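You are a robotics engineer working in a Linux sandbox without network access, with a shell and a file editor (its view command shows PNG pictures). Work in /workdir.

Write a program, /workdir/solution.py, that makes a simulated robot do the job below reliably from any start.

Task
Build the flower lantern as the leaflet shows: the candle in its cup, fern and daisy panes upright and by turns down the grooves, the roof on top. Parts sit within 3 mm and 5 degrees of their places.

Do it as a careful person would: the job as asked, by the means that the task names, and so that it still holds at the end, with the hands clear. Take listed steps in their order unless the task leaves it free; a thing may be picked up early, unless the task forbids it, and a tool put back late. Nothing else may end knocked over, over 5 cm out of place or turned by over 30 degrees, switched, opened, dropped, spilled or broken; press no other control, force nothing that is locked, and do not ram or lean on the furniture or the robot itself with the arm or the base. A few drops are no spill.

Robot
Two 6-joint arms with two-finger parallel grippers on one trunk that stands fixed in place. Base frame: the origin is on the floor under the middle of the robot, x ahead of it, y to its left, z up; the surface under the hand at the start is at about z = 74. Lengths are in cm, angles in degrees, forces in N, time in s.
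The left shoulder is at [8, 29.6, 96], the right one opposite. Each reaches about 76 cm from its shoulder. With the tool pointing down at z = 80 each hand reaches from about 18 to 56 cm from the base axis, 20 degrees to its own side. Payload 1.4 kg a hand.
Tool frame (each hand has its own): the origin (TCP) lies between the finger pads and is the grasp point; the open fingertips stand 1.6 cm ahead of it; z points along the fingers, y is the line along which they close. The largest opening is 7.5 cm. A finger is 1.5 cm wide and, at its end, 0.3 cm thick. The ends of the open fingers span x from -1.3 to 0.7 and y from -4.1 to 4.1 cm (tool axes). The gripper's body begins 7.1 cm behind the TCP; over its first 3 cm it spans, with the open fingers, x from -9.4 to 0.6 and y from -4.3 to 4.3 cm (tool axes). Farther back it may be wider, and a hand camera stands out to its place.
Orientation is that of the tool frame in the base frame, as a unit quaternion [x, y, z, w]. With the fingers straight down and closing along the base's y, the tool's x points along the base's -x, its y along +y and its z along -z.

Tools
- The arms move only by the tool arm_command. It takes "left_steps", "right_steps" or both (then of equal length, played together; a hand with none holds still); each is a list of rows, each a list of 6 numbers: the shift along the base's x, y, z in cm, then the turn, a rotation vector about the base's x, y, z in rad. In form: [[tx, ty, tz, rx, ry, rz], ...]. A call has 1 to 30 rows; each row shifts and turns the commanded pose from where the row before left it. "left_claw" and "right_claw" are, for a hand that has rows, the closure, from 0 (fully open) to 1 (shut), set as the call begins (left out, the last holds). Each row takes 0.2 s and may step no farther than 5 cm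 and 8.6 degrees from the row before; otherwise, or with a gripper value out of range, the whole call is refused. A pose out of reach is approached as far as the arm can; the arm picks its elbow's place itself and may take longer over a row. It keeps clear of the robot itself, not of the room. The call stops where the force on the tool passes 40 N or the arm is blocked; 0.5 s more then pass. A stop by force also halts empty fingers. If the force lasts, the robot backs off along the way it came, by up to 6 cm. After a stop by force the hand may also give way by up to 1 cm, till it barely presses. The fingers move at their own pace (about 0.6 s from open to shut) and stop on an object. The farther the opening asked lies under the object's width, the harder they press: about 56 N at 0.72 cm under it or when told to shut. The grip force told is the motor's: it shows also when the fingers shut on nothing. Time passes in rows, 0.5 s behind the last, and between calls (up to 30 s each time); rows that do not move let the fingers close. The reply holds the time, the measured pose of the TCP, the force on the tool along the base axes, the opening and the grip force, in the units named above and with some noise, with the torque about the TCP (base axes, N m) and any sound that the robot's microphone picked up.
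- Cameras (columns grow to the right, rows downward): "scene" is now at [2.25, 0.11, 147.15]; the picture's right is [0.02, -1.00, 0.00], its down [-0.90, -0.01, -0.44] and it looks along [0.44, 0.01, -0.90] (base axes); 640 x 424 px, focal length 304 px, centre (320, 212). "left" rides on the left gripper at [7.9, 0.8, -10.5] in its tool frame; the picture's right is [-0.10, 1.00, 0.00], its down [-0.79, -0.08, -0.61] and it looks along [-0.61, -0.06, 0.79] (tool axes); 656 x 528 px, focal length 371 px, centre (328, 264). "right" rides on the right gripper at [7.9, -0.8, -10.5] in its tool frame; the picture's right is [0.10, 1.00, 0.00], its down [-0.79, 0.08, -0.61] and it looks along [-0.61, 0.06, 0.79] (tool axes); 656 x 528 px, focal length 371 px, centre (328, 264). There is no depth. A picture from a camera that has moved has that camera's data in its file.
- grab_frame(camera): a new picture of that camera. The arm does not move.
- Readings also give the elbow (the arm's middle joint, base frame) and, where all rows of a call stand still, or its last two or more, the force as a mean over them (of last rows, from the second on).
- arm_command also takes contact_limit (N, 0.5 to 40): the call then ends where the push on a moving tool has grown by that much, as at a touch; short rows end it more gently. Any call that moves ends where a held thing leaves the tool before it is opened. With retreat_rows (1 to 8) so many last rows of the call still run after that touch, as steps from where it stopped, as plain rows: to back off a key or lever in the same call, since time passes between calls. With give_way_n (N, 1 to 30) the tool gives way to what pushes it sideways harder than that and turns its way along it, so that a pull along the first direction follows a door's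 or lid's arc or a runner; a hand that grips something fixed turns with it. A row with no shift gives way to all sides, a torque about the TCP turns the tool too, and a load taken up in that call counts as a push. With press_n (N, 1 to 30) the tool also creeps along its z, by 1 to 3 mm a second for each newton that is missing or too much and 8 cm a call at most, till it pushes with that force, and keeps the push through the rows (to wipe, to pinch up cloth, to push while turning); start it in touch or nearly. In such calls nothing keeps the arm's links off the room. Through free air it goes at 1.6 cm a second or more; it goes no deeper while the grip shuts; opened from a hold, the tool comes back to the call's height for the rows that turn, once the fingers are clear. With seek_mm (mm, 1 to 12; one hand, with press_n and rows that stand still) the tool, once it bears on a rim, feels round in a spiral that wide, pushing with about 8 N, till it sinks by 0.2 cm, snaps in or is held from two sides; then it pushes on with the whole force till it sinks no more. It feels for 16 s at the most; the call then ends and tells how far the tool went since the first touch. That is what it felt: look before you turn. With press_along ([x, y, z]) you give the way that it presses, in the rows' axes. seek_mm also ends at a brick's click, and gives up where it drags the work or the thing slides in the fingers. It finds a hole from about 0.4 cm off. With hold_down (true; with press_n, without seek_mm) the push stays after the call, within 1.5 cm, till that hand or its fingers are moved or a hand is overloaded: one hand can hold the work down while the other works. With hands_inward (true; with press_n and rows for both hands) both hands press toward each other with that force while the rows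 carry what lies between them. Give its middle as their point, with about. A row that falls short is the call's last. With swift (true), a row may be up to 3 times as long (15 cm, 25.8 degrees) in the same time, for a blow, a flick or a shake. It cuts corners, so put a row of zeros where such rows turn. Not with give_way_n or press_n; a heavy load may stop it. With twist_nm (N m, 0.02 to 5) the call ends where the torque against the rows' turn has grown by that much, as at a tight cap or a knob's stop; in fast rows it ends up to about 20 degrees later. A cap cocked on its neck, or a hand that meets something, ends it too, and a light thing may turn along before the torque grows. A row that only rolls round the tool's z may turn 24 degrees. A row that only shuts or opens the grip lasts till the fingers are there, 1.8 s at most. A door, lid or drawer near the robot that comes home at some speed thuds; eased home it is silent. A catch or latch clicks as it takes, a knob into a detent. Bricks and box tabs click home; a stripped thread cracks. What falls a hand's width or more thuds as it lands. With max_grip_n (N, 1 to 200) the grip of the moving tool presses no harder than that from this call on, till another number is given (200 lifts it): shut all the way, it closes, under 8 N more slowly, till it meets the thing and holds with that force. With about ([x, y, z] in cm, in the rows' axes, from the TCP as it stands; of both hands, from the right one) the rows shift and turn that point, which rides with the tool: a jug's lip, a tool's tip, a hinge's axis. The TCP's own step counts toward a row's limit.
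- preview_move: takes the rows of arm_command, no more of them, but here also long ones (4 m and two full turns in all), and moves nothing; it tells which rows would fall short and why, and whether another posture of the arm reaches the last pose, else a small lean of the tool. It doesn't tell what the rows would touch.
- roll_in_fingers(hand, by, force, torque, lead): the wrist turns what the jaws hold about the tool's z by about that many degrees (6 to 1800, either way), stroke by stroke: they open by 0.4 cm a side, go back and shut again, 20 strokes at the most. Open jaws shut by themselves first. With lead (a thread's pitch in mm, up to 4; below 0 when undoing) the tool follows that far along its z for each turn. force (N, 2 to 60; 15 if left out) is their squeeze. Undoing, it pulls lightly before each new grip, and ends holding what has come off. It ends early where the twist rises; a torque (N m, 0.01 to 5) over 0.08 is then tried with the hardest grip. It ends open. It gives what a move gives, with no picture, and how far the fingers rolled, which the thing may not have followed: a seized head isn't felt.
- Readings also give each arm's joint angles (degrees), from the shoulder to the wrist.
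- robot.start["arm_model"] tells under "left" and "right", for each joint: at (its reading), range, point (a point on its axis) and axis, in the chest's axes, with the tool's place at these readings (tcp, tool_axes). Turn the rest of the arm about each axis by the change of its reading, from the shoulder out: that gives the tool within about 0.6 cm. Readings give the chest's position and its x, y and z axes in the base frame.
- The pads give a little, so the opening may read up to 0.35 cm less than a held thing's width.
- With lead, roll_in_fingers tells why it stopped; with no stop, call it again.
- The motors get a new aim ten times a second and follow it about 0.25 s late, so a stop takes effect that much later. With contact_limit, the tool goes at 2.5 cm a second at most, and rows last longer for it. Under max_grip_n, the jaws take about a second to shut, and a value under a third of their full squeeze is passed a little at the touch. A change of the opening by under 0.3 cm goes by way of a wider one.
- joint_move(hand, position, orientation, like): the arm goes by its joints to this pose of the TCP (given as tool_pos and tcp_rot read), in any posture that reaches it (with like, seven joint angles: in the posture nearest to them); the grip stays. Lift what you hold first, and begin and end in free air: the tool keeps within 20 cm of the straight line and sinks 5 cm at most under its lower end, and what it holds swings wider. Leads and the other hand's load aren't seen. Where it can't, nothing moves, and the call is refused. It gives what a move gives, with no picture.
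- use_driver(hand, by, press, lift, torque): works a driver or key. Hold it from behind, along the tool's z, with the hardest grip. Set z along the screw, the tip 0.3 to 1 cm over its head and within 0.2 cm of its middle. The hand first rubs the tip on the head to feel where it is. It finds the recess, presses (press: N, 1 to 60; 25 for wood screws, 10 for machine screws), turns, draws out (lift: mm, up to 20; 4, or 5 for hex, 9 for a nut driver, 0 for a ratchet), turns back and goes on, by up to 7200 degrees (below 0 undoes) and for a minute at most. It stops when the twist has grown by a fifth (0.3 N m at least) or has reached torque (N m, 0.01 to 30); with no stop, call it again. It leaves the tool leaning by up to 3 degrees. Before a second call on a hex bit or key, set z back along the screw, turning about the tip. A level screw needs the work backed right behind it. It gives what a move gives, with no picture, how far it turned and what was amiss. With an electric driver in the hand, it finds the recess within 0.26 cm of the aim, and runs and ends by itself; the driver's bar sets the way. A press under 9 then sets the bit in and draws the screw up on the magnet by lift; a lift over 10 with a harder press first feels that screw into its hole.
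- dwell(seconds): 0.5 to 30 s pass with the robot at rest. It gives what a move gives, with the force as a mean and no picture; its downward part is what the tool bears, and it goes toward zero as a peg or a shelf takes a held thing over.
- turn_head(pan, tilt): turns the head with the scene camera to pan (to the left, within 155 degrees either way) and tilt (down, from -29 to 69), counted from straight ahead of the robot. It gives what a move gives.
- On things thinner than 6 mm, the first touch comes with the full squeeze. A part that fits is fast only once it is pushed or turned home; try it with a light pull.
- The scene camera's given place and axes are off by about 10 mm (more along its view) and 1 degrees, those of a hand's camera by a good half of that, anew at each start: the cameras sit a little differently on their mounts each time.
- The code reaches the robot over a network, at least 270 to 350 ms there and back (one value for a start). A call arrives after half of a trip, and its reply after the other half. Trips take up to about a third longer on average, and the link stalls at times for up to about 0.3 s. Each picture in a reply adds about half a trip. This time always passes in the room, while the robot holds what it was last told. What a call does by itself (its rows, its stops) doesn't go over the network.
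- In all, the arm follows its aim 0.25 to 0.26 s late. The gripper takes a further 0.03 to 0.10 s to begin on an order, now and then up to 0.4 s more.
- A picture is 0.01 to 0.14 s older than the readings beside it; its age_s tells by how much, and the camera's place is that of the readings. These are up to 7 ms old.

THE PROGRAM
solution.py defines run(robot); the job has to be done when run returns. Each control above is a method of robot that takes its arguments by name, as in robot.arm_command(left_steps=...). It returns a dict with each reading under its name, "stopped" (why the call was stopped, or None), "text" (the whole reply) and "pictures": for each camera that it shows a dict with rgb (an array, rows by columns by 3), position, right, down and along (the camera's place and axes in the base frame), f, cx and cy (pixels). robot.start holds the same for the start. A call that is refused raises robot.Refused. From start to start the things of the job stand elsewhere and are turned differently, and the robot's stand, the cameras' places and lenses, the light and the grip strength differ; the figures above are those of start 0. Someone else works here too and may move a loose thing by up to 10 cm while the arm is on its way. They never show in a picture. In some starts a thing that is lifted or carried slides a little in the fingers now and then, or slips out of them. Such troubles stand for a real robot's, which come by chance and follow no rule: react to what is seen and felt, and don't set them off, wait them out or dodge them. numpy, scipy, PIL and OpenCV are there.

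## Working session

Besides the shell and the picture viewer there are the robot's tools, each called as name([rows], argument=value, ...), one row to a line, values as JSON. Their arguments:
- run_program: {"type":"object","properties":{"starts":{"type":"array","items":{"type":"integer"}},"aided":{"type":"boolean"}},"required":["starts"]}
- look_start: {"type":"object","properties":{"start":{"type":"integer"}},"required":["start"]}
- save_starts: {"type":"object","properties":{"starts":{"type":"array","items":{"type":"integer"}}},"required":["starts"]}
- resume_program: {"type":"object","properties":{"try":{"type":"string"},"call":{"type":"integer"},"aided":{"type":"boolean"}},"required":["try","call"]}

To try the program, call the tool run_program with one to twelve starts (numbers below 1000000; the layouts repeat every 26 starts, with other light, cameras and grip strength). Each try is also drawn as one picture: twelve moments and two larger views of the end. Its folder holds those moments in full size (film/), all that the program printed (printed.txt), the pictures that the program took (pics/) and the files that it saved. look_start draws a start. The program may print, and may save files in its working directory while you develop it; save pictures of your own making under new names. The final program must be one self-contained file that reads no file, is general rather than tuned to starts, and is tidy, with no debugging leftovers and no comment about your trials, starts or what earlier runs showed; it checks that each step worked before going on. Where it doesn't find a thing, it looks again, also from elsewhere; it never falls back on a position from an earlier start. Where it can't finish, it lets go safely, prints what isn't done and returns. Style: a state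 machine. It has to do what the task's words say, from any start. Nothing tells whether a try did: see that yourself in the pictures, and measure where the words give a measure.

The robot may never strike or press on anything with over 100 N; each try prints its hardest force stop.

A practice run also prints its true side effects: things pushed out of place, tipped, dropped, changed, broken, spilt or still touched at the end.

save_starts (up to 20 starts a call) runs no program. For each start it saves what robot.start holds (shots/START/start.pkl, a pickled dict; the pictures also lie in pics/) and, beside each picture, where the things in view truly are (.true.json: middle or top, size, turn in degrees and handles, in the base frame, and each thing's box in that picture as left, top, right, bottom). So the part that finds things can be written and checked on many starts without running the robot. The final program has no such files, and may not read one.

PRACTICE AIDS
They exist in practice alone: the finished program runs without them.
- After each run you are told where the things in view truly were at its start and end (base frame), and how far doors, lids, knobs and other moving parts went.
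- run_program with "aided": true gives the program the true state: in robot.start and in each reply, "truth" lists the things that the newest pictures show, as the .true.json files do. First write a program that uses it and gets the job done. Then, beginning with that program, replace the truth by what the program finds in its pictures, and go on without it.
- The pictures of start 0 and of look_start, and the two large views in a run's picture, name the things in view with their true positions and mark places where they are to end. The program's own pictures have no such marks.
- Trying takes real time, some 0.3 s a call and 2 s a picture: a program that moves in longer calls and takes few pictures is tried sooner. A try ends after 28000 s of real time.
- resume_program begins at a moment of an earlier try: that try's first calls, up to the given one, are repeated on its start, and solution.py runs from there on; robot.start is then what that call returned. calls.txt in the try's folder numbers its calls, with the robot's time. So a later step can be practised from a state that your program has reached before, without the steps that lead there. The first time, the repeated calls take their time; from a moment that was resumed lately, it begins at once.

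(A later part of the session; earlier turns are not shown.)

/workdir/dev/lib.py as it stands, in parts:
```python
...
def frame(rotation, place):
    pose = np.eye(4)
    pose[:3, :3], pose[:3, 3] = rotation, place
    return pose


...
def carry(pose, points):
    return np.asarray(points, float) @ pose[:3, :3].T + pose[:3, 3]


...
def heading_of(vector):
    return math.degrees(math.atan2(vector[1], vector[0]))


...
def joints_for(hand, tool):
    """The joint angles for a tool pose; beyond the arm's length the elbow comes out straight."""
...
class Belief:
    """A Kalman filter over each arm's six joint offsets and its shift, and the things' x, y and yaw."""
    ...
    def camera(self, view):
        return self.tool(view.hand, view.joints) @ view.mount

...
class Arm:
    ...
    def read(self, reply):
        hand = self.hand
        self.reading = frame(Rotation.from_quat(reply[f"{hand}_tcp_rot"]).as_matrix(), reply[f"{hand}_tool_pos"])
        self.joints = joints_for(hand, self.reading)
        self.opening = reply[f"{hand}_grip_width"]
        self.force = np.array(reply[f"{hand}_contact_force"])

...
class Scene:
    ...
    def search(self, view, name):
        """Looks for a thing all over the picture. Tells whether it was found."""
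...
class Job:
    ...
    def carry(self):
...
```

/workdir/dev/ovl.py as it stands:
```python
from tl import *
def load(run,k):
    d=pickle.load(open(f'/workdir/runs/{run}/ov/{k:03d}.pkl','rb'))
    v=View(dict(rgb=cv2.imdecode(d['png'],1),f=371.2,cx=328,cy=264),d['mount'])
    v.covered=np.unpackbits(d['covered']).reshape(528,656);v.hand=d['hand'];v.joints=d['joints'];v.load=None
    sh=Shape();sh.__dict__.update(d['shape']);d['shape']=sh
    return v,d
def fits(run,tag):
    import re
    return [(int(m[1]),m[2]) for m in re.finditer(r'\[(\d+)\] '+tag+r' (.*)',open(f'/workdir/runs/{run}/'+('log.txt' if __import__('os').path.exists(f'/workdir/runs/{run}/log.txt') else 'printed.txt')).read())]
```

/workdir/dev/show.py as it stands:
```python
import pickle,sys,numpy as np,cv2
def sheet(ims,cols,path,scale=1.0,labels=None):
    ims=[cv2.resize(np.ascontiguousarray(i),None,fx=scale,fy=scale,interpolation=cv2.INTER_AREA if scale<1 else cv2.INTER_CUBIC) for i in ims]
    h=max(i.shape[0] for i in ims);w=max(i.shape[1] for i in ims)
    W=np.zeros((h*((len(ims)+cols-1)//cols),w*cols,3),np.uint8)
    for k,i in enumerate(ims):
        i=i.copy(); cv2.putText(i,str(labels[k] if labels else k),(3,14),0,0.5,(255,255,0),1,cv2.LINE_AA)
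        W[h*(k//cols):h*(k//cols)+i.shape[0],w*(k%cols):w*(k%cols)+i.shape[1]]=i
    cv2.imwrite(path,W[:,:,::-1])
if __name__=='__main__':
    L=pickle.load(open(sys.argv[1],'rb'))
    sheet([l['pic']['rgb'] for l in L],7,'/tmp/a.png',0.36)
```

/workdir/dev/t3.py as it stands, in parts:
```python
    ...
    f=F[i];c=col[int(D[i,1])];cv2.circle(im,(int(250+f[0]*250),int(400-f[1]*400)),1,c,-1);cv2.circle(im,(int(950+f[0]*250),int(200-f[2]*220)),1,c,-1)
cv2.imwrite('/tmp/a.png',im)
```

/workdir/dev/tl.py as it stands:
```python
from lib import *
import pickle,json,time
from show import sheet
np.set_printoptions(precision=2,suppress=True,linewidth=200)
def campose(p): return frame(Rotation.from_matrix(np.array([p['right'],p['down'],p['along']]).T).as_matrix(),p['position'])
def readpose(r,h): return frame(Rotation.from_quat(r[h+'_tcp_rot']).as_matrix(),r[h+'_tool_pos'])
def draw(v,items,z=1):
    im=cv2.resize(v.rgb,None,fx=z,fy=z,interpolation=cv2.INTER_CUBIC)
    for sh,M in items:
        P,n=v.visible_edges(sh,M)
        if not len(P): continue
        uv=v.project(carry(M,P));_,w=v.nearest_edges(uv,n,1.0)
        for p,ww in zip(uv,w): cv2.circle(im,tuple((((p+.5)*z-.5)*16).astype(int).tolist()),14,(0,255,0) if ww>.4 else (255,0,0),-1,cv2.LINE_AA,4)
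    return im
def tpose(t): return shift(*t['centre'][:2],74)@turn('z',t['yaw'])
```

run_program(starts=[0,1,2,4,5,6,7,8,9,10,11,12], aided=true)

```text
start 0: the program ran to its end; ended at 866 s after 309 calls; force stops 1, the hardest at 40 N; side effects: none; picture: runs/011_start0/film.png
truly, at the start (base frame, cm): lantern base middle [39.4, -1.7, 79.6], turned -88.0 degrees; battery candle middle [26.2, -2.6, 77.2], turned -22.0 degrees; fern pane middle [33.8, 25.2, 79.6], turned -95.0 degrees; daisy pane middle [33.3, 17.2, 79.6], turned -95.0 degrees; fern pane middle [39.5, 16.7, 79.6], turned -95.0 degrees; daisy pane middle [40.2, 24.6, 79.6], turned -95.0 degrees; fern pane middle [46.1, 24.1, 79.6], turned -95.0 degrees; daisy pane middle [45.4, 16.1, 79.6], turned -95.0 degrees; lantern roof middle [37.4, -25.1, 76.7], turned -75.0 degrees; pane stand middle [39.7, 20.7, 75.2], turned -95.0 degrees; letter k block middle [31.0, 41.0, 75.2], turned -85.0 degrees; letter a block middle [38.0, 41.0, 75.2], turned -87.0 degrees; locking wedge middle [31.0, 47.5, 75.0], turned -90.0 degrees; letter s block middle [38.5, 47.5, 75.2], turned -95.0 degrees; daisy block middle [45.6, 45.5, 75.2], turned -88.0 degrees; leaflet middle [59.0, -0.9, 87.3], turned -90.0 degrees
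truly, at the end (base frame, cm): lantern base middle [39.4, -1.7, 79.6], turned -88.0 degrees; fern pane middle [33.8, 25.2, 79.6], turned -95.0 degrees; daisy pane middle [33.3, 17.2, 79.6], turned -95.0 degrees; fern pane middle [39.5, 16.7, 79.6], turned -95.0 degrees; daisy pane middle [40.2, 24.6, 79.6], turned -95.0 degrees; fern pane middle [46.1, 24.1, 79.6], turned -95.0 degrees; daisy pane middle [45.4, 16.1, 79.6], turned -95.0 degrees; lantern roof middle [29.0, -21.5, 76.7], turned -73.0 degrees; felt pad middle [35.8, -77.5, 75.4], turned -90.0 degrees; top board middle [44.0, -77.5, 75.8], turned -90.0 degrees; white blotter middle [27.6, -77.5, 75.3], turned -90.0 degrees
the grip missed; trying again
the grip missed; trying again
the grip missed; trying again
the grip missed; trying again
the grip missed; trying again
the grip missed; trying again
the grip missed; trying again
the grip missed; trying again
the grip missed; trying again
the grip missed; trying again
the grip missed; trying again
the grip missed; trying again
the hand does not come to rest over the part; trying again
the hand does not come to rest over the part; trying again
the grip missed; trying again
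the hand does not come to rest over the part; trying again
the grip missed; trying again
the hand does not come to rest over the part; trying again
the grip missed; trying again
the hand does not come to rest over the part; trying again
the hand does not come to rest over the part; trying again
the hand does not come to rest over the part; trying again
the grip missed; trying again
the candle is not where it was; trying again
the candle is not where it was; trying again
the candle is not where it was; trying again
Not done: the candle is not where it was

start 1: the program ran to its end; ended at 171 s after 67 calls; force stops 0; side effects: ln pane4 is still touched; picture: runs/011_start1/film.png
truly, at the start (base frame, cm): lantern base middle [38.9, -0.2, 79.6], turned 169.0 degrees; battery candle middle [27.9, -14.5, 77.2], turned 106.0 degrees; fern pane middle [28.7, 26.2, 79.6], turned -98.0 degrees; daisy pane middle [27.9, 18.3, 79.6], turned -98.0 degrees; fern pane middle [34.0, 17.4, 79.6], turned -98.0 degrees; daisy pane middle [35.2, 25.3, 79.6], turned -98.0 degrees; fern pane middle [41.0, 24.5, 79.6], turned -98.0 degrees; daisy pane middle [39.9, 16.5, 79.6], turned -98.0 degrees; lantern roof middle [40.7, -21.6, 76.7], turned 95.0 degrees; pane stand middle [34.4, 21.4, 75.2], turned -98.0 degrees; letter k block middle [31.0, 46.0, 75.2], turned -85.0 degrees; letter a block middle [38.0, 46.0, 75.2], turned -87.0 degrees; leaflet middle [59.7, 3.0, 87.3], turned -90.0 degrees; letter s block middle [38.5, 52.5, 75.2], turned -95.0 degrees; daisy block middle [45.6, 50.5, 75.2], turned -88.0 degrees
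truly, at the end (base frame, cm): lantern base middle [38.9, -0.2, 79.6], turned 169.0 degrees; battery candle middle [39.0, -0.2, 78.6], turned 125.0 degrees; daisy pane middle [27.7, 18.3, 79.6], turned -98.0 degrees; fern pane middle [34.0, 17.4, 79.6], turned -98.0 degrees; daisy pane middle [35.1, 25.3, 79.6], turned -98.0 degrees; fern pane middle [44.3, 1.6, 84.6], turned 109.0 degrees; daisy pane middle [40.0, 16.5, 79.6], turned -98.0 degrees; lantern roof middle [40.7, -21.6, 76.7], turned 95.0 degrees; leaflet middle [59.7, 3.0, 87.3], turned -90.0 degrees; pane stand middle [34.4, 21.4, 75.2], turned -98.0 degrees; corrugated card middle [19.4, -72.5, 75.4], turned -90.0 degrees; white blotter middle [27.6, -72.5, 75.3], turned -90.0 degrees; felt pad middle [35.8, -72.5, 75.4], turned -90.0 degrees; top board middle [44.0, -72.5, 75.8], turned -90.0 degrees
Not done: jams

start 2: the program ran to its end; ended at 574 s after 197 calls; force stops 0; side effects: ln pane1 is still touched; picture: runs/011_start2/film.png
truly, at the start (base frame, cm): lantern base middle [43.0, 2.9, 79.6], turned -85.0 degrees; battery candle middle [29.5, -8.1, 77.2], turned 93.0 degrees; fern pane middle [35.5, 25.0, 79.6], turned -72.0 degrees; daisy pane middle [38.3, 17.5, 79.6], turned -72.0 degrees; fern pane middle [44.2, 19.5, 79.6], turned -72.0 degrees; daisy pane middle [41.7, 27.0, 79.6], turned -72.0 degrees; fern pane middle [47.3, 28.9, 79.6], turned -72.0 degrees; daisy pane middle [49.8, 21.3, 79.6], turned -72.0 degrees; lantern roof middle [40.5, -21.5, 76.7], turned -76.0 degrees; pane stand middle [42.8, 23.2, 75.2], turned -72.0 degrees; letter k block middle [36.0, 46.0, 75.2], turned -85.0 degrees; letter a block middle [43.0, 46.0,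 75.2], turned -87.0 degrees; letter s block middle [43.5, 52.5, 75.2], turned -95.0 degrees; leaflet middle [64.7, 3.0, 87.3], turned -90.0 degrees; daisy block middle [50.6, 50.5, 75.2], turned -88.0 degrees
truly, at the end (base frame, cm): lantern base middle [38.2, 3.4, 79.6], turned -96.0 degrees; battery candle middle [38.2, 3.6, 78.6], turned 103.0 degrees; fern pane middle [34.9, -1.2, 80.4], turned -37.0 degrees; daisy pane middle [41.6, 8.0, 90.1], turned -36.0 degrees; fern pane middle [43.9, 2.7, 80.4], turned -97.0 degrees; daisy pane middle [41.2, 26.9, 79.6], turned -72.0 degrees; fern pane middle [36.0, 8.7, 80.4], turned 24.0 degrees; daisy pane middle [49.6, 21.3, 79.6], turned -71.0 degrees; lantern roof middle [40.5, -21.5, 76.7], turned -76.0 degrees; pane stand middle [42.4, 23.1, 75.2], turned -72.0 degrees; leaflet middle [64.7, 3.0, 87.3], turned -90.0 degrees; corrugated card middle [24.4, -72.5, 75.4], turned -90.0 degrees; white blotter middle [32.6, -72.5, 75.3], turned -90.0 degrees; letter a block middle [43.0, 46.0, 75.2], turned -87.0 degrees; felt pad middle [40.8, -72.5, 75.4], turned -90.0 degrees
Not done: jams

start 4: the program ran to its end; ended at 488 s after 171 calls; force stops 0; side effects: ln pane4 is still touched; picture: runs/011_start4/film.png
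truly, at the start (base frame, cm): lantern base middle [36.2, 7.7, 79.6], turned -90.0 degrees; battery candle middle [24.1, -4.3, 77.2], turned 134.0 degrees; fern pane middle [28.4, 35.3, 79.6], turned -123.0 degrees; daisy pane middle [24.2, 28.5, 79.6], turned -123.0 degrees; fern pane middle [29.4, 25.1, 79.6], turned -123.0 degrees; daisy pane middle [33.8, 31.7, 79.6], turned -123.0 degrees; fern pane middle [38.7, 28.5, 79.6], turned -123.0 degrees; daisy pane middle [34.3, 21.8, 79.6], turned -123.0 degrees; lantern roof middle [33.8, -17.7, 76.7], turned -90.0 degrees; pane stand middle [31.5, 28.5, 75.2], turned -123.0 degrees; letter k block middle [26.0, 51.0, 75.2], turned -85.0 degrees; letter a block middle [33.0, 51.0, 75.2], turned -87.0 degrees; leaflet middle [54.7, 8.0, 87.3], turned -90.0 degrees; locking wedge middle [26.0, 57.5, 75.0], turned -90.0 degrees; letter s block middle [33.5, 57.5, 75.2], turned -95.0 degrees; daisy block middle [40.6, 55.5, 75.2], turned -88.0 degrees
truly, at the end (base frame, cm): lantern base middle [36.2, 7.7, 79.6], turned -90.0 degrees; battery candle middle [36.2, 7.7, 78.6], turned 134.0 degrees; fern pane middle [28.4, 35.3, 79.6], turned -123.0 degrees; daisy pane middle [24.1, 28.6, 79.6], turned -123.0 degrees; fern pane middle [29.3, 25.1, 79.6], turned -123.0 degrees; daisy pane middle [33.7, 31.8, 79.6], turned -123.0 degrees; fern pane middle [45.0, 14.9, 93.9], turned -142.0 degrees; daisy pane middle [34.4, 21.7, 79.6], turned -123.0 degrees; lantern roof middle [33.8, -17.7, 76.7], turned -90.0 degrees; leaflet middle [54.7, 8.0, 87.3], turned -90.0 degrees; pane stand middle [31.5, 28.5, 75.2], turned -123.0 degrees; white blotter middle [22.6, -67.5, 75.3], turned -90.0 degrees; corrugated card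 middle [14.4, -67.5, 75.4], turned -90.0 degrees; felt pad middle [30.8, -67.5, 75.4], turned -90.0 degrees; top board middle [39.0, -67.5, 75.8], turned -90.0 degrees; letter a block middle [33.0, 51.0, 75.2], turned -87.0 degrees
the grip missed; trying again
the grip missed; trying again
Not done: base lost

start 5: the program ran to its end; ended at 1806 s after 437 calls; force stops 0; side effects: none; picture: runs/011_start5/film.png
truly, at the start (base frame, cm): lantern base middle [35.3, -10.6, 79.6], turned -174.0 degrees; battery candle middle [32.8, -25.7, 77.2], turned -21.0 degrees; fern pane middle [31.6, 15.0, 79.6], turned -92.0 degrees; daisy pane middle [31.6, 7.0, 79.6], turned -92.0 degrees; fern pane middle [37.8, 6.8, 79.6], turned -92.0 degrees; daisy pane middle [38.1, 14.8, 79.6], turned -92.0 degrees; fern pane middle [44.0, 14.6, 79.6], turned -92.0 degrees; daisy pane middle [43.7, 6.6, 79.6], turned -92.0 degrees; lantern roof middle [33.9, -37.4, 76.7], turned 0.0 degrees; locking wedge middle [31.0, 37.5, 75.0], turned -90.0 degrees; letter s block middle [38.5, 37.5, 75.2], turned -95.0 degrees; letter k block middle [31.0, 31.0, 75.2], turned -85.0 degrees; type chase middle [40.0, 52.0, 74.7], turned -90.0 degrees; letter a block middle [38.0, 31.0, 75.2], turned -87.0 degrees; daisy block middle [45.6, 35.5, 75.2], turned -88.0 degrees; leaflet middle [59.7, 52.0, 87.3], turned -90.0 degrees
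truly, at the end (base frame, cm): lantern base middle [35.3, -10.6, 79.6], turned -174.0 degrees; battery candle middle [32.8, -25.7, 77.2], turned -21.0 degrees; fern pane middle [31.6, 15.0, 79.6], turned -92.0 degrees; daisy pane middle [31.6, 7.0, 79.6], turned -92.0 degrees; fern pane middle [37.8, 6.8, 79.6], turned -92.0 degrees; daisy pane middle [38.1, 14.8, 79.6], turned -92.0 degrees; fern pane middle [44.0, 14.6, 79.6], turned -92.0 degrees; daisy pane middle [43.7, 6.6, 79.6], turned -92.0 degrees; lantern roof middle [33.9, -37.4, 76.7], turned 0.0 degrees; leaflet middle [59.7, -12.0, 87.3], turned -90.0 degrees; locking wedge middle [31.0, 37.5, 75.0], turned -90.0 degrees; letter k block middle [31.0, 31.0, 75.2], turned -85.0 degrees; letter s block middle [38.5, 37.5, 75.2], turned -95.0 degrees; type chase middle [40.0, 52.0, 74.7], turned -90.0 degrees; letter a block middle [38.0, 31.0, 75.2], turned -87.0 degrees; daisy block middle [45.6, 35.5, 75.2], turned -88.0 degrees
the candle is not where it was; trying again
the candle is not where it was; trying again
the candle is not where it was; trying again
the candle is not where it was; trying again
the candle is not where it was; trying again
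the candle is not where it was; trying again
the candle is not where it was; trying again
the candle is not where it was; trying again
the candle is not where it was; trying again
the candle is not where it was; trying again
the candle is not where it was; trying again
the candle is not where it was; trying again
the candle is not where it was; trying again
the candle is not where it was; trying again
the candle is not where it was; trying again
the candle is not where it was; trying again
the candle is not where it was; trying again
the candle is not where it was; trying again
the candle is not where it was; trying again
the candle is not where it was; trying again
the candle is not where it was; trying again
the candle is not where it was; trying again
the candle is not where it was; trying again
the candle is not where it was; trying again
the candle is not where it was; trying again
the candle is not where it was; trying again
Not done: the candle is not where it was

start 6: the program ran to its end; ended at 717 s after 242 calls; force stops 0; side effects: ln roof is still touched; picture: runs/011_start6/film.png
truly, at the start (base frame, cm): lantern base middle [38.6, 7.8, 79.6], turned -112.0 degrees; battery candle middle [30.6, -15.4, 77.2], turned -125.0 degrees; fern pane middle [36.5, 34.6, 79.6], turned -83.0 degrees; daisy pane middle [37.8, 26.7, 79.6], turned -83.0 degrees; fern pane middle [44.0, 27.5, 79.6], turned -83.0 degrees; daisy pane middle [43.0, 35.4, 79.6], turned -83.0 degrees; fern pane middle [48.8, 36.2, 79.6], turned -83.0 degrees; daisy pane middle [49.9, 28.2, 79.6], turned -83.0 degrees; lantern roof middle [43.4, -17.0, 76.7], turned -89.0 degrees; pane stand middle [43.3, 31.4, 75.2], turned -83.0 degrees; letter k block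 middle [36.0, 51.0, 75.2], turned -85.0 degrees; letter a block middle [43.0, 51.0, 75.2], turned -87.0 degrees; locking wedge middle [36.0, 57.5, 75.0], turned -90.0 degrees; leaflet middle [64.1, 6.5, 87.3], turned -90.0 degrees; letter s block middle [43.5, 57.5, 75.2], turned -95.0 degrees; daisy block middle [50.6, 55.5, 75.2], turned -88.0 degrees
truly, at the end (base frame, cm): lantern base middle [38.6, 7.8, 79.6], turned -112.0 degrees; battery candle middle [38.7, 7.9, 78.6], turned -87.0 degrees; fern pane middle [37.9, 13.5, 80.4], turned -171.0 degrees; daisy pane middle [43.1, 11.3, 80.4], turned -52.0 degrees; fern pane middle [34.1, 4.2, 80.4], turned -52.0 degrees; daisy pane middle [33.2, 9.9, 80.4], turned 68.0 degrees; fern pane middle [43.8, 5.7, 80.4], turned 68.0 degrees; daisy pane middle [39.5, 2.2, 80.4], turned 8.0 degrees; lantern roof middle [26.3, 12.1, 90.0], turned -52.0 degrees; pane stand middle [43.1, 31.4, 75.2], turned -83.0 degrees; letter k block middle [36.0, 51.0, 75.2], turned -85.0 degrees; locking wedge middle [36.0, 57.5, 75.0], turned -90.0 degrees; letter a block middle [43.0, 51.0, 75.2], turned -87.0 degrees; letter s block middle [43.5, 57.5, 75.2], turned -95.0 degrees; leaflet middle [64.1, 6.5, 87.3], turned -90.0 degrees; daisy block middle [50.6, 55.5, 75.2], turned -88.0 degrees
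Not done: base lost

start 7: the simulator could not run this start; take another

start 8: the simulator could not run this start; take another

start 9: the program ran to its end; ended at 954 s after 311 calls; force stops 0; side effects: none; picture: runs/011_start9/film.png
truly, at the start (base frame, cm): lantern base middle [38.9, -6.7, 79.6], turned -97.0 degrees; battery candle middle [25.5, -19.9, 77.2], turned 119.0 degrees; fern pane middle [33.3, 20.9, 79.6], turned -84.0 degrees; daisy pane middle [34.4, 13.0, 79.6], turned -84.0 degrees; fern pane middle [40.5, 13.6, 79.6], turned -84.0 degrees; daisy pane middle [39.7, 21.6, 79.6], turned -84.0 degrees; fern pane middle [45.6, 22.1, 79.6], turned -84.0 degrees; daisy pane middle [46.4, 14.2, 79.6], turned -84.0 degrees; lantern roof middle [40.5, -27.5, 76.7], turned -90.0 degrees; locking wedge middle [31.0, 42.5, 75.0], turned -90.0 degrees; letter k block middle [31.0, 36.0, 75.2], turned -85.0 degrees; letter s block middle [38.5, 42.5, 75.2], turned -95.0 degrees; letter a block middle [38.0, 36.0, 75.2], turned -87.0 degrees; type chase middle [40.0, 57.0, 74.7], turned -90.0 degrees; daisy block middle [45.6, 40.5, 75.2], turned -88.0 degrees; leaflet middle [59.7, -7.0, 87.3], turned -90.0 degrees
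truly, at the end (base frame, cm): lantern base middle [34.4, -4.5, 79.6], turned -97.0 degrees; battery candle middle [34.5, -4.6, 78.6], turned 115.0 degrees; fern pane middle [32.2, 0.7, 80.4], turned 23.0 degrees; daisy pane middle [36.7, -9.8, 80.4], turned -157.0 degrees; fern pane middle [40.1, -5.3, 80.4], turned -97.0 degrees; daisy pane middle [28.7, -3.9, 80.4], turned -96.0 degrees; fern pane middle [31.1, -9.1, 80.4], turned -37.0 degrees; daisy pane middle [37.9, 0.0, 80.4], turned -37.0 degrees; lantern roof middle [34.3, -4.6, 87.3], turned -96.0 degrees; locking wedge middle [31.0, 42.5, 75.0], turned -90.0 degrees; letter k block middle [31.0, 36.0, 75.2], turned -85.0 degrees; letter s block middle [38.5, 42.5, 75.2], turned -95.0 degrees; letter a block middle [38.0, 36.0, 75.2], turned -87.0 degrees; type chase middle [40.0, 57.0, 74.7], turned -90.0 degrees; daisy block middle [45.6, 40.5, 75.2], turned -88.0 degrees; pane stand middle [39.3, 17.6, 75.2], turned -85.0 degrees
the grip missed; trying again
the grip missed; trying again
The lantern is built.

start 10: the program ran to its end; ended at 811 s after 258 calls; force stops 0; side effects: none; picture: runs/011_start10/film.png
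truly, at the start (base frame, cm): lantern base middle [47.3, 6.4, 79.6], turned -91.0 degrees; battery candle middle [35.0, -4.1, 77.2], turned 14.0 degrees; fern pane middle [34.5, 34.6, 79.6], turned -93.0 degrees; daisy pane middle [34.4, 26.6, 79.6], turned -93.0 degrees; fern pane middle [40.6, 26.3, 79.6], turned -93.0 degrees; daisy pane middle [41.0, 34.3, 79.6], turned -93.0 degrees; fern pane middle [46.9, 34.0, 79.6], turned -93.0 degrees; daisy pane middle [46.5, 26.0, 79.6], turned -93.0 degrees; lantern roof middle [47.9, -14.1, 76.7], turned -87.0 degrees; letter k block middle [41.0, 51.0, 75.2], turned -85.0 degrees; locking wedge middle [41.0, 57.5, 75.0], turned -90.0 degrees; letter a block middle [48.0, 51.0, 75.2], turned -87.0 degrees; letter s block middle [48.5, 57.5, 75.2], turned -95.0 degrees; pane stand middle [40.7, 30.3, 75.2], turned -93.0 degrees; daisy block middle [55.6, 55.5, 75.2], turned -88.0 degrees; type chase middle [50.0, 72.0, 74.7], turned -90.0 degrees
truly, at the end (base frame, cm): lantern base middle [41.3, 6.4, 79.6], turned -91.0 degrees; battery candle middle [41.4, 6.3, 78.6], turned 14.0 degrees; fern pane middle [38.4, 1.5, 80.4], turned 149.0 degrees; daisy pane middle [35.6, 6.4, 80.4], turned -91.0 degrees; fern pane middle [38.5, 11.3, 80.4], turned 29.0 degrees; daisy pane middle [44.2, 11.3, 80.4], turned 149.0 degrees; fern pane middle [47.1, 6.2, 80.4], turned 89.0 degrees; daisy pane middle [44.2, 1.4, 80.4], turned 29.0 degrees; lantern roof middle [41.3, 6.4, 87.3], turned -91.0 degrees; letter k block middle [41.0, 51.0, 75.2], turned -85.0 degrees; corrugated card middle [29.4, -67.5, 75.4], turned -90.0 degrees; locking wedge middle [41.0, 57.5, 75.0], turned -90.0 degrees; pane stand middle [40.1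, 30.4, 75.2], turned -93.0 degrees; white blotter middle [37.6, -67.5, 75.3], turned -90.0 degrees; letter a block middle [48.0, 51.0, 75.2], turned -87.0 degrees; letter s block middle [48.5, 57.5, 75.2], turned -95.0 degrees
The lantern is built.

start 11: the program ran to its end; ended at 1401 s after 354 calls; force stops 0; side effects: none; picture: runs/011_start11/film.png
truly, at the start (base frame, cm): lantern base middle [34.9, 8.9, 79.6], turned -93.0 degrees; battery candle middle [22.5, 7.0, 77.2], turned 109.0 degrees; fern pane middle [21.3, 30.1, 79.6], turned -51.0 degrees; daisy pane middle [26.5, 24.0, 79.6], turned -51.0 degrees; fern pane middle [31.3, 27.9, 79.6], turned -51.0 degrees; daisy pane middle [26.3, 34.1, 79.6], turned -51.0 degrees; fern pane middle [31.0, 37.8, 79.6], turned -51.0 degrees; daisy pane middle [36.0, 31.6, 79.6], turned -51.0 degrees; lantern roof middle [26.1, -13.4, 76.7], turned -100.0 degrees; letter a block middle [33.0, 51.0, 75.2], turned -87.0 degrees; letter k block middle [26.0, 51.0, 75.2], turned -85.0 degrees; letter s block middle [33.5, 57.5, 75.2], turned -95.0 degrees; daisy block middle [40.6, 55.5, 75.2], turned -88.0 degrees; pane stand middle [28.7, 30.9, 75.2], turned -51.0 degrees; leaflet middle [54.9, 7.1, 87.3], turned -89.0 degrees; type chase middle [35.0, 72.0, 74.7], turned -90.0 degrees
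truly, at the end (base frame, cm): lantern base middle [34.9, 8.9, 79.6], turned -93.0 degrees; battery candle middle [22.5, 7.0, 77.2], turned 109.0 degrees; fern pane middle [21.3, 30.1, 79.6], turned -51.0 degrees; daisy pane middle [26.5, 24.0, 79.6], turned -51.0 degrees; fern pane middle [31.3, 27.9, 79.6], turned -51.0 degrees; daisy pane middle [26.3, 34.1, 79.6], turned -51.0 degrees; fern pane middle [31.0, 37.8, 79.6], turned -51.0 degrees; daisy pane middle [36.0, 31.6, 79.6], turned -51.0 degrees; lantern roof middle [26.1, -13.4, 76.7], turned -100.0 degrees; pane stand middle [28.7, 30.9, 75.2], turned -51.0 degrees; leaflet middle [54.9, 7.1, 87.3], turned -89.0 degrees; white blotter middle [22.6, -67.5, 75.3], turned -90.0 degrees; corrugated card middle [14.4, -67.5, 75.4], turned -90.0 degrees; felt pad middle [30.8, -67.5, 75.4], turned -90.0 degrees; top board middle [39.0, -67.5, 75.8], turned -90.0 degrees
the candle is not where it was; trying again
the candle is not where it was; trying again
the candle is not where it was; trying again
the candle is not where it was; trying again
the candle is not where it was; trying again
the candle is not where it was; trying again
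the candle is not where it was; trying again
the candle is not where it was; trying again
the candle is not where it was; trying again
the candle is not where it was; trying again
the candle is not where it was; trying again
the candle is not where it was; trying again
the candle is not where it was; trying again
the candle is not where it was; trying again
the candle is not where it was; trying again
the candle is not where it was; trying again
the candle is not where it was; trying again
the candle is not where it was; trying again
the candle is not where it was; trying again
the candle is not where it was; trying again
the candle is not where it was; trying again
the candle is not where it was; trying again
the candle is not where it was; trying again
the candle is not where it was; trying again
the candle is not where it was; trying again
the candle is not where it was; trying again
Not done: the candle is not where it was

start 12: the program ran to its end; ended at 1156 s after 370 calls; force stops 15, the hardest at 64 N; side effects: bp white was pushed out of place; ln roof is still touched; picture: runs/011_start12/film.png
truly, at the start (base frame, cm): lantern base middle [38.9, -4.8, 79.6], turned -104.0 degrees; battery candle middle [24.9, -12.0, 77.2], turned -134.0 degrees; fern pane middle [28.7, 26.3, 79.6], turned -94.0 degrees; daisy pane middle [28.4, 18.3, 79.6], turned -94.0 degrees; fern pane middle [34.6, 17.9, 79.6], turned -94.0 degrees; daisy pane middle [35.1, 25.9, 79.6], turned -94.0 degrees; fern pane middle [41.0, 25.5, 79.6], turned -94.0 degrees; daisy pane middle [40.5, 17.5, 79.6], turned -94.0 degrees; lantern roof middle [36.4, -25.7, 76.7], turned -89.0 degrees; locking wedge middle [31.0, 47.5, 75.0], turned -90.0 degrees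; letter k block middle [31.0, 41.0, 75.2], turned -85.0 degrees; letter s block middle [38.5, 47.5, 75.2], turned -95.0 degrees; letter a block middle [38.0, 41.0, 75.2], turned -87.0 degrees; type chase middle [40.0, 62.0, 74.7], turned -90.0 degrees; daisy block middle [45.6, 45.5, 75.2], turned -88.0 degrees; leaflet middle [59.7, -2.0, 87.3], turned -90.0 degrees
truly, at the end (base frame, cm): lantern base middle [38.9, -4.8, 79.6], turned -104.0 degrees; battery candle middle [24.9, -12.0, 77.2], turned -134.0 degrees; fern pane middle [28.7, 26.3, 79.6], turned -94.0 degrees; daisy pane middle [28.4, 18.3, 79.6], turned -94.0 degrees; fern pane middle [34.6, 17.9, 79.6], turned -94.0 degrees; daisy pane middle [35.1, 25.9, 79.6], turned -94.0 degrees; fern pane middle [41.0, 25.5, 79.6], turned -94.0 degrees; daisy pane middle [40.5, 17.5, 79.6], turned -94.0 degrees; lantern roof middle [38.9, -22.3, 76.7], turned -85.0 degrees; leaflet middle [59.7, -2.0, 87.3], turned -90.0 degrees; locking wedge middle [31.0, 47.5, 75.0], turned -90.0 degrees; letter k block middle [31.0, 41.0, 75.2], turned -85.0 degrees; letter a block middle [38.0, 41.0, 75.2], turned -87.0 degrees; letter s block middle [38.5, 47.5, 75.2], turned -95.0 degrees; pane stand middle [34.7, 21.9, 75.2], turned -94.0 degrees; daisy block middle [45.6, 45.5, 75.2], turned -88.0 degrees
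/workdir/dev/lib.py:557: RuntimeWarning: overflow encountered in square
  scores = (1 / (1 + (distances / max(1.2, 0.3 * blur)) ** 2)).mean(1)
the grip missed; trying again
the grip missed; trying again
the grip missed; trying again
the grip missed; trying again
the grip missed; trying again
the hand does not come to rest over the part; trying again
the grip missed; trying again
the candle is not where it was; trying again
the hand does not come to rest over the part; trying again
the candle is not where it was; trying again
the candle is not where it was; trying again
the hand does not come to rest over the part; trying again
the candle is not where it was; trying again
the candle is not where it was; trying again
the candle is not where it was; trying again
the candle is not where it was; trying again
the candle is not where it was; trying again
the candle is not where it was; trying again
the candle is not where it was; trying again
the candle is not where it was; trying again
the candle is not where it was; trying again
the candle is not where it was; trying again
the candle is not where it was; trying again
the candle is not where it was; trying again
the candle is not where it was; trying again
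the candle is not where it was; trying again
Not done: the candle is not where it was
```

```bash
cd /workdir; free -m | head -2; for s in 0 5 11 12; do echo "== $s"; grep -v "^    TRUE.*pane" runs/011_start$s/log.txt | grep -n "candle\|GRASP\|STOP\|TRUE" | head -14 | cut -c1-130; done
```

```text
               total        used        free      shared  buff/cache   available
Mem:            3987         404        3044          13         794        3582
== 0
6:  [3] search l candle s0.88 t0.92 n52 0.0 0.0 0.0 0.0 0.0 0.0
16:  [12] track r candle s0.77 t1.00 n57 -1.9 1.2 3.2 0.4 0.2 -0.2
19:  [15] track l candle s0.89 t0.99 n57 -1.4 -0.4 1.3 -0.1 0.1 0.0
23:PLAN candle left pocket None groove None tilt 23 margin 6.0
25:  [18] track l candle s0.84 t0.94 n56 -0.5 -2.1 1.9 -0.3 0.1 0.1
26:  [19] track l candle s0.79 t0.90 n56 -0.9 -1.0 1.4 -0.3 0.0 0.0
27:GRASP call 21 t63 real123
28:  [20] track l candle s0.71 t0.84 n57 0.2 0.1 0.3 -0.3 0.0 0.0
31:PLAN candle left pocket None groove None tilt 23 margin 6.0
33:  [21] track l candle s0.86 t0.94 n56 -0.3 -0.4 0.8 -0.1 0.1 0.1
34:  [22] track l candle s0.79 t0.90 n57 0.7 0.2 0.4 -0.1 0.1 0.0
35:GRASP call 31 t79 real151
36:  [23] track l candle s0.72 t0.86 n56 0.3 0.3 -0.1 -0.1 0.0 0.1
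39:PLAN candle left pocket None groove None tilt 23 margin 6.0
== 5
6:  search l candle none
10:  [6] search r candle s0.88 t0.70 n57 0.0 0.0 0.0 0.0 0.0 0.0
14:  [9] track r candle s0.86 t0.78 n54 -1.7 1.6 0.5 0.2 0.1 -0.2
19:  [14] track l candle s0.83 t0.90 n48 -1.3 -2.3 2.9 -0.4 0.1 -0.0
22:  [17] track l candle s0.85 t0.95 n57 -0.1 -0.6 1.5 -0.1 0.0 0.0
24:PLAN candle right pocket None groove None tilt 23 margin 6.0
26:  [18] track r candle s0.84 t0.56 n56 -1.0 1.1 -0.5 -0.2 0.1 -0.0
27:  [19] track r candle s0.84 t0.56 n56 -1.1 1.1 -0.5 -0.2 0.1 0.1
28:the candle is not where it was; trying again
32:  search l candle none
36:  search r candle none
40:  search l candle none
43:  search r candle none
45:  search l candle none
== 11
6:  search l candle none
10:  search r candle none
14:  [6] search l candle s0.82 t1.00 n45 0.0 0.0 0.0 0.0 0.0 0.0
17:  [8] track r candle s0.74 t0.97 n58 0.1 1.4 1.6 0.1 0.1 -0.1
30:  [18] track r candle s0.81 t0.98 n57 1.6 1.1 1.4 0.1 -0.0 -0.1
33:  [21] track l candle s0.82 t1.00 n58 -0.8 -0.1 1.4 0.0 0.2 -0.0
37:PLAN candle left pocket None groove None tilt 26 margin 6.0
39:  [24] track l candle s0.85 t0.88 n50 0.4 -2.1 1.8 -0.3 0.1 0.0
40:  [25] track l candle s0.15 t0.02 n56 0.5 -0.5 1.1 -0.1 -0.1 0.0
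41:  [26] track l candle s0.15 t0.04 n56 1.0 -0.9 0.5 -0.1 -0.0 0.0
42:the candle is not where it was; trying again
46:  search l candle none
48:  search r candle none
51:  [32] search l candle s0.79 t1.00 n47 0.0 0.0 0.0 0.0 0.0 0.0
== 12
6:  search l candle none
9:  search r candle none
13:  [8] search l candle s0.82 t0.98 n57 0.0 0.0 0.0 0.0 0.0 0.0
21:  [15] track l candle s0.79 t0.98 n57 -0.5 -4.4 2.4 -0.2 0.2 0.1
27:PLAN candle right pocket None groove None tilt 23 margin 6.0
29:  [20] track r candle s0.90 t0.99 n56 -2.5 1.3 1.6 -0.0 0.1 0.2
30:  [21] track r candle s0.85 t0.95 n56 -1.2 0.7 0.9 0.0 0.1 0.1
31:GRASP call 28 t78 real141
32:  [22] track r candle s0.79 t0.92 n56 -0.6 0.6 0.3 0.0 0.0 -0.0
35:PLAN candle right pocket None groove None tilt 23 margin 6.0
37:  [23] track r candle s0.89 t0.97 n56 0.7 -1.4 0.2 -0.1 0.1 -0.0
38:  [24] track r candle s0.85 t0.95 n56 0.2 -1.0 0.8 0.0 0.1 -0.0
39:  [25] track r candle s0.86 t0.94 n56 0.7 -0.6 0.5 0.1 0.0 -0.1
40:GRASP call 40 t94 real168
```

```bash
cd /workdir/dev; python3 - <<'E'
from tl import *
for s,a,b in((0,21,28),(12,28,36)):
    for t in pickle.load(open(f'../runs/011_start{s}/trace.pkl','rb')):
        if a<=t[0]<=b: print(s,t[:7],[x['centre'] for x in t[7] if 'candle' in x['name']])
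ims=[cv2.imread(f'../runs/011_start{s}/ov/{k:03d}.jpg')[:,:,::-1] for s,k in((0,20),(5,18),(11,24),(11,25))]
ims+=[cv2.imread(f'../runs/011_start{s}/pics/'+sorted(x for x in __import__('os').listdir(f'../runs/011_start{s}/pics') if x.endswith('png'))[k])[:,:,::-1].repeat(2,0).repeat(2,1) for s,k in((11,3),(11,4))]
sheet(ims,3,'/tmp/a.png',.4)
E
grep "STOP\|SOUND\|TRUE" ../runs/011_start12/log.txt | head -8 | cut -c1-220;grep "STOP\|SOUND\|TRUE" ../runs/011_start0/log.txt | head -8 | cut -c1-220
```

```text
0 (22, 65.4, 'left', [26.04, -3.02, 79.36], [0.369, 0.908, -0.085, 0.18], 6.2, [0.0, -0.4, 1.2]) [[26.2, -2.6, 77.2]]
0 (23, 66.5, 'left', [26.06, -2.97, 79.31], [0.366, 0.909, -0.085, 0.18], 6.2, [-0.5, 0.6, 0.8]) [[26.2, -2.6, 77.2]]
0 (25, 69.2, 'left', [26.02, -2.95, 79.26], [0.366, 0.909, -0.084, 0.179], 6.2, [-0.1, -0.6, 1.1]) [[26.2, -2.6, 77.2]]
0 (26, 71.3, 'left', [26.16, -3.05, 87.12], [0.367, 0.91, -0.083, 0.176], 6.2, [0.2, 0.7, -0.1]) [[26.2, -2.6, 77.2]]
0 (27, 74.4, 'left', [26.18, -3.07, 87.14], [0.367, 0.91, -0.083, 0.176], 6.2, [0.9, -0.6, -0.1]) [[26.2, -2.6, 77.2]]
0 (28, 76.4, 'left', [25.96, -2.94, 86.59], [0.368, 0.907, -0.088, 0.184], 6.2, [0.5, 0.2, 1.4]) [[26.2, -2.6, 77.2]]
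12 (29, 80.6, 'right', [24.54, -10.79, 80.77], [-0.347, 0.909, 0.075, 0.217], 6.21, [-0.5, -0.3, 1.2]) [[24.9, -12.0, 77.2]]
12 (30, 81.7, 'right', [24.53, -10.79, 80.77], [-0.347, 0.909, 0.075, 0.217], 6.21, [0.9, -0.8, 1.0]) [[24.9, -12.0, 77.2]]
12 (32, 83.8, 'right', [24.52, -10.8, 80.76], [-0.347, 0.909, 0.075, 0.217], 6.21, [0.3, 0.0, 1.1]) [[24.9, -12.0, 77.2]]
12 (33, 85.8, 'right', [25.14, -10.11, 89.21], [-0.348, 0.908, 0.076, 0.218], 6.21, [-0.2, -0.4, -1.8]) [[24.9, -12.0, 77.2]]
12 (34, 88.8, 'right', [25.15, -10.09, 89.23], [-0.348, 0.908, 0.076, 0.219], 6.21, [0.0, -1.0, -1.1]) [[24.9, -12.0, 77.2]]
12 (35, 90.5, 'right', [24.48, -10.89, 87.1], [-0.346, 0.909, 0.074, 0.219], 6.21, [0.2, 0.1, 0.7]) [[24.9, -12.0, 77.2]]
    TRUE pane stand [34.7, 21.9, 75.2] y-94.0 t0
    STOP 202 stopped in row 2 (right hand): the force on the tool passed its limit at 48 N (the readings are from after the stop); the commanded pose is now the measured one
    STOP 243 stopped in row 28 (right hand): the force on the tool passed its limit at 40 N (the readings are from after the stop); the commanded pose is now the measured one
    STOP 245 stopped in row 3 (right hand): the force on the tool passed its limit at 55 N (the readings are from after the stop); the commanded pose is now the measured one
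    STOP 250 stopped in row 2 (right hand): the force on the tool passed its limit at 46 N (the readings are from after the stop); the commanded pose is now the measured one
    STOP 252 stopped in row 5 (right hand): the force on the tool passed its limit at 48 N (the readings are from after the stop); the commanded pose is now the measured one
    STOP 272 stopped in row 13 (right hand): the force on the tool passed its limit at 51 N (the readings are from after the stop); the commanded pose is now the measured one
    STOP 277 stopped in row 8 (right hand): the force on the tool passed its limit at 40 N (the readings are from after the stop); the commanded pose is now the measured one
    TRUE lantern roof [29.9, -20.2, 76.7] y-74.0 t0
    TRUE lantern roof [30.5, -20.7, 76.7] y-75.0 t0
    STOP 292 stopped in row 3 (left hand): the force on the tool passed its limit at 40 N (the readings are from after the stop); the commanded pose is now the measured one
    TRUE lantern roof [30.2, -20.9, 76.7] y-74.0 t0
    TRUE lantern roof [29.0, -21.5, 76.7] y-73.0 t0
```

View /tmp/a.png

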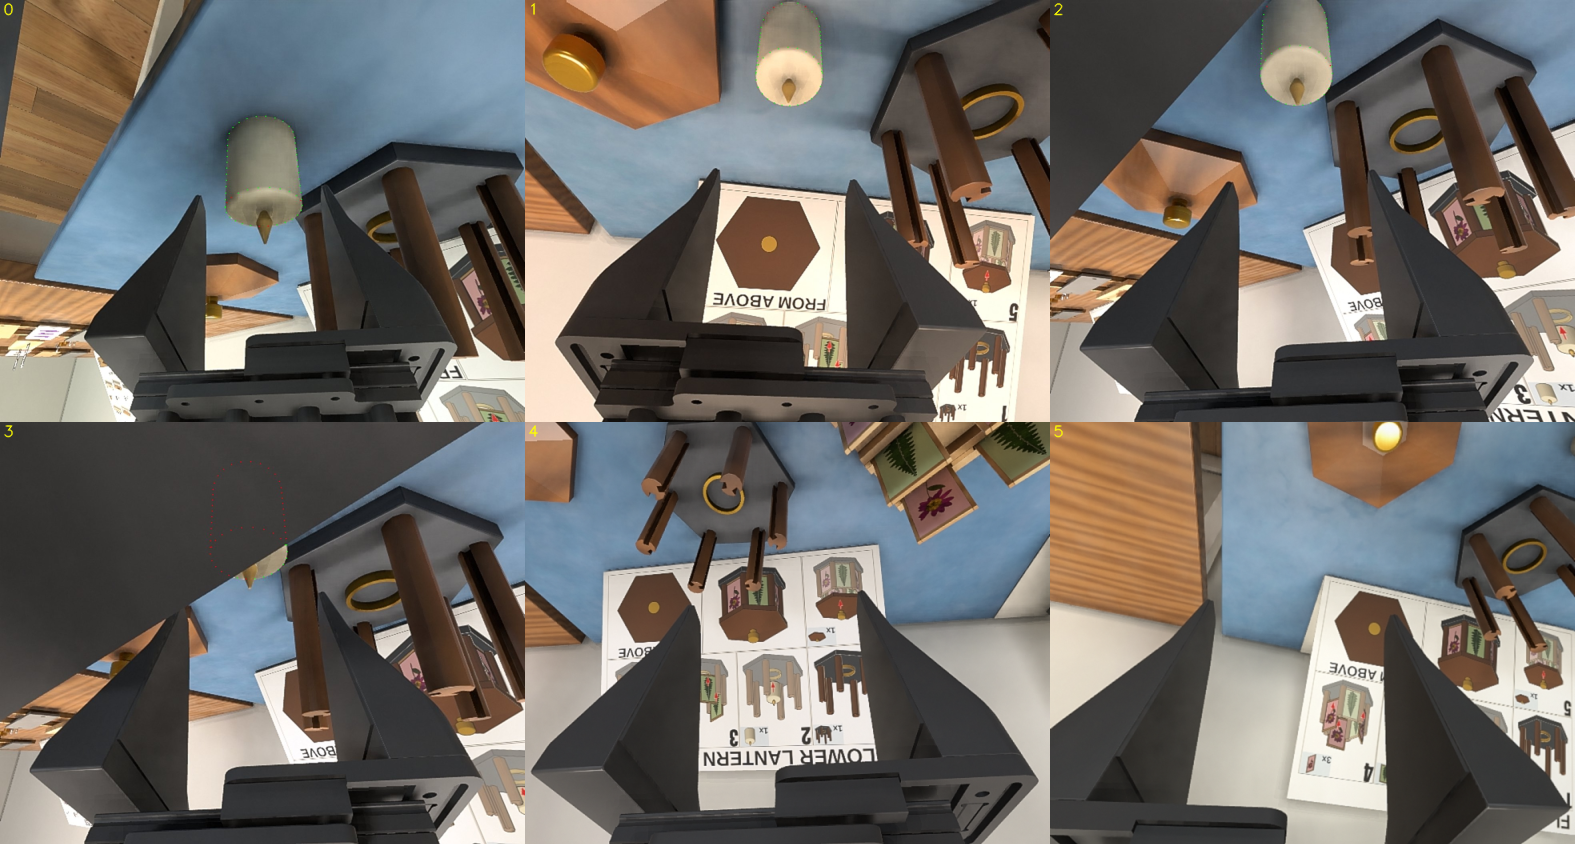

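```bash
cd /workdir/dev; python3 - <<'E'
from ovl import *
import re
def offs(s):
    m=re.search(r'offsets \[(.*?)\]',open(f'../runs/011_start{s}/log.txt').read(),re.S);B=Belief();B.mean[:18]=np.array(m[1].split(),float);return B
B=offs(11)
for k,pts in((24,[(0,255),(207,0)]),(25,[(0,272),(478,0)])):
    v,d=load('011_start11',k);C=B.camera(v)
    for x in(11,12,13,14,15):
        out=[]
        for u,w in np.array(pts)*(656/525):
            r=C[:3,:3]@[(u-328)/371.2,(w-264)/371.2,1];out.append(round(C[2,3]+r[2]*(x-C[0,3])/r[0],1))
        print(k,C[:3,3],x,out)
for s,n in((0,23),(12,30)):
    t=[t for t in pickle.load(open(f'../runs/011_start{s}/trace.pkl','rb')) if t[0]==n][0]
    T=frame(Rotation.from_quat(t[4]).as_matrix(),t[3]);print(s,'cam',carry(T,[7.9,0,-10.5]),'heading',heading_of(-T[:3,0]),'joints',joints_for(t[2],T))
st=pickle.load(open('../shots/0/start.pkl','rb'));p=st['pictures']['scene'];C=campose(p)
for u,w in((100,298),(548,304),(320,301)):
    r=C[:3,:3]@[(u-320)/304,(w-212)/304,1];print([(C[:3,3]+r*(z-C[2,3])/r[2]).round(1) for z in(80,84,88)])
E
grep -n "fall\|short\|clear" ../runs/011_start0/calls.txt | head -3; sed -n 20,24p ../runs/011_start0/calls.txt | cut -c1-300
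```

```text
24 [15.69 14.2  91.76] 11 [np.float64(104.7), np.float64(106.3)]
24 [15.69 14.2  91.76] 12 [np.float64(101.9), np.float64(103.2)]
24 [15.69 14.2  91.76] 13 [np.float64(99.2), np.float64(100.1)]
24 [15.69 14.2  91.76] 14 [np.float64(96.4), np.float64(97.0)]
24 [15.69 14.2  91.76] 15 [np.float64(93.7), np.float64(93.9)]
25 [15.41 14.55 88.35] 11 [np.float64(97.2), np.float64(93.1)]
25 [15.41 14.55 88.35] 12 [np.float64(95.2), np.float64(92.0)]
25 [15.41 14.55 88.35] 13 [np.float64(93.2), np.float64(91.0)]
25 [15.41 14.55 88.35] 14 [np.float64(91.2), np.float64(89.9)]
25 [15.41 14.55 88.35] 15 [np.float64(89.2), np.float64(88.8)]
0 cam [18.01  5.05 85.9 ] heading -43.57610402478403 joints [ 59.05  27.22 116.83  13.42  94.59  14.27]
12 cam [ 15.68 -18.53  86.63] heading 42.00287402443071 joints [ 47.29   0.97 148.86   3.81  93.27   4.73]
[array([13.6, 47.8, 80. ]), array([12.9, 45. , 84. ]), array([12.2, 42.1, 88. ])]
[array([ 13.9, -48.5,  80. ]), array([ 13.2, -45.6,  84. ]), array([ 12.5, -42.7,  88. ])]
[array([13.7,  0.3, 80. ]), array([13. ,  0.3, 84. ]), array([12.4,  0.3, 88. ])]
20 63.0 s arm_command
21 63.3 s grab_frame
22 65.4 s arm_command
23 66.5 s arm_command
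24 66.9 s grab_frame
```

```bash
cd /workdir/dev; python3 - <<'E'
from ovl import *
import glob
ims=[cv2.imread(f'../shots/{s}/pics/000_scene.png')[:,:,::-1] for s in(11,12)]
ims+=[cv2.imread(sorted(glob.glob(f'../runs/011_start{s}/film/*.png'))[k])[:,:,::-1] for s,k in((11,1),(12,2))]
sheet(ims,2,'/tmp/a.png',1)
st=pickle.load(open('../shots/11/start.pkl','rb'));print(st.keys());print(st['text'][:1500])
E
```

```text
dict_keys(['stopped', 'text', 'clock', 'left_tool_pos', 'left_tcp_rot', 'left_contact_force', 'left_moment', 'left_grip_width', 'left_finger_force', 'left_joint angles', 'left_elbow', 'right_tool_pos', 'right_tcp_rot', 'right_contact_force', 'right_moment', 'right_grip_width', 'right_finger_force', 'right_joint angles', 'right_elbow', 'chest position', 'chest axes', 'pictures', 'arm_model'])
clock: 0.0
left_tool_pos: [31.33, 44.87, 97.61]
left_tcp_rot: [-0.002, 1.0, 0.0, -0.009]
left_contact_force: [-0.3, -0.8, 0.2]
left_moment: [0.03, -0.01, -0.02]
left_grip_width: 7.48
left_finger_force: 0.1
left_joint angles: [-26.3, 14.0, 0.0, 89.9, 77.0, 90.5, -26.0]
left_elbow: [13.49, 33.72, 121.74]
right_tool_pos: [27.43, 1.52, 97.7]
right_tcp_rot: [-0.002, 1.0, 0.002, 0.005]
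right_contact_force: [0.6, 0.0, -0.1]
right_moment: [0.0, 0.01, -0.02]
right_grip_width: 7.51
right_finger_force: 0.0
right_joint angles: [50.9, 30.7, 0.0, 66.0, 82.7, 90.4, 50.6]
right_elbow: [15.78, -17.84, 118.49]
chest position: [-0.0, -0.01, 95.99]
chest axes: [[1.0, 0.0, 0.0], [0.0, 1.0, 0.0], [0.0, 0.0, 1.0]]
```

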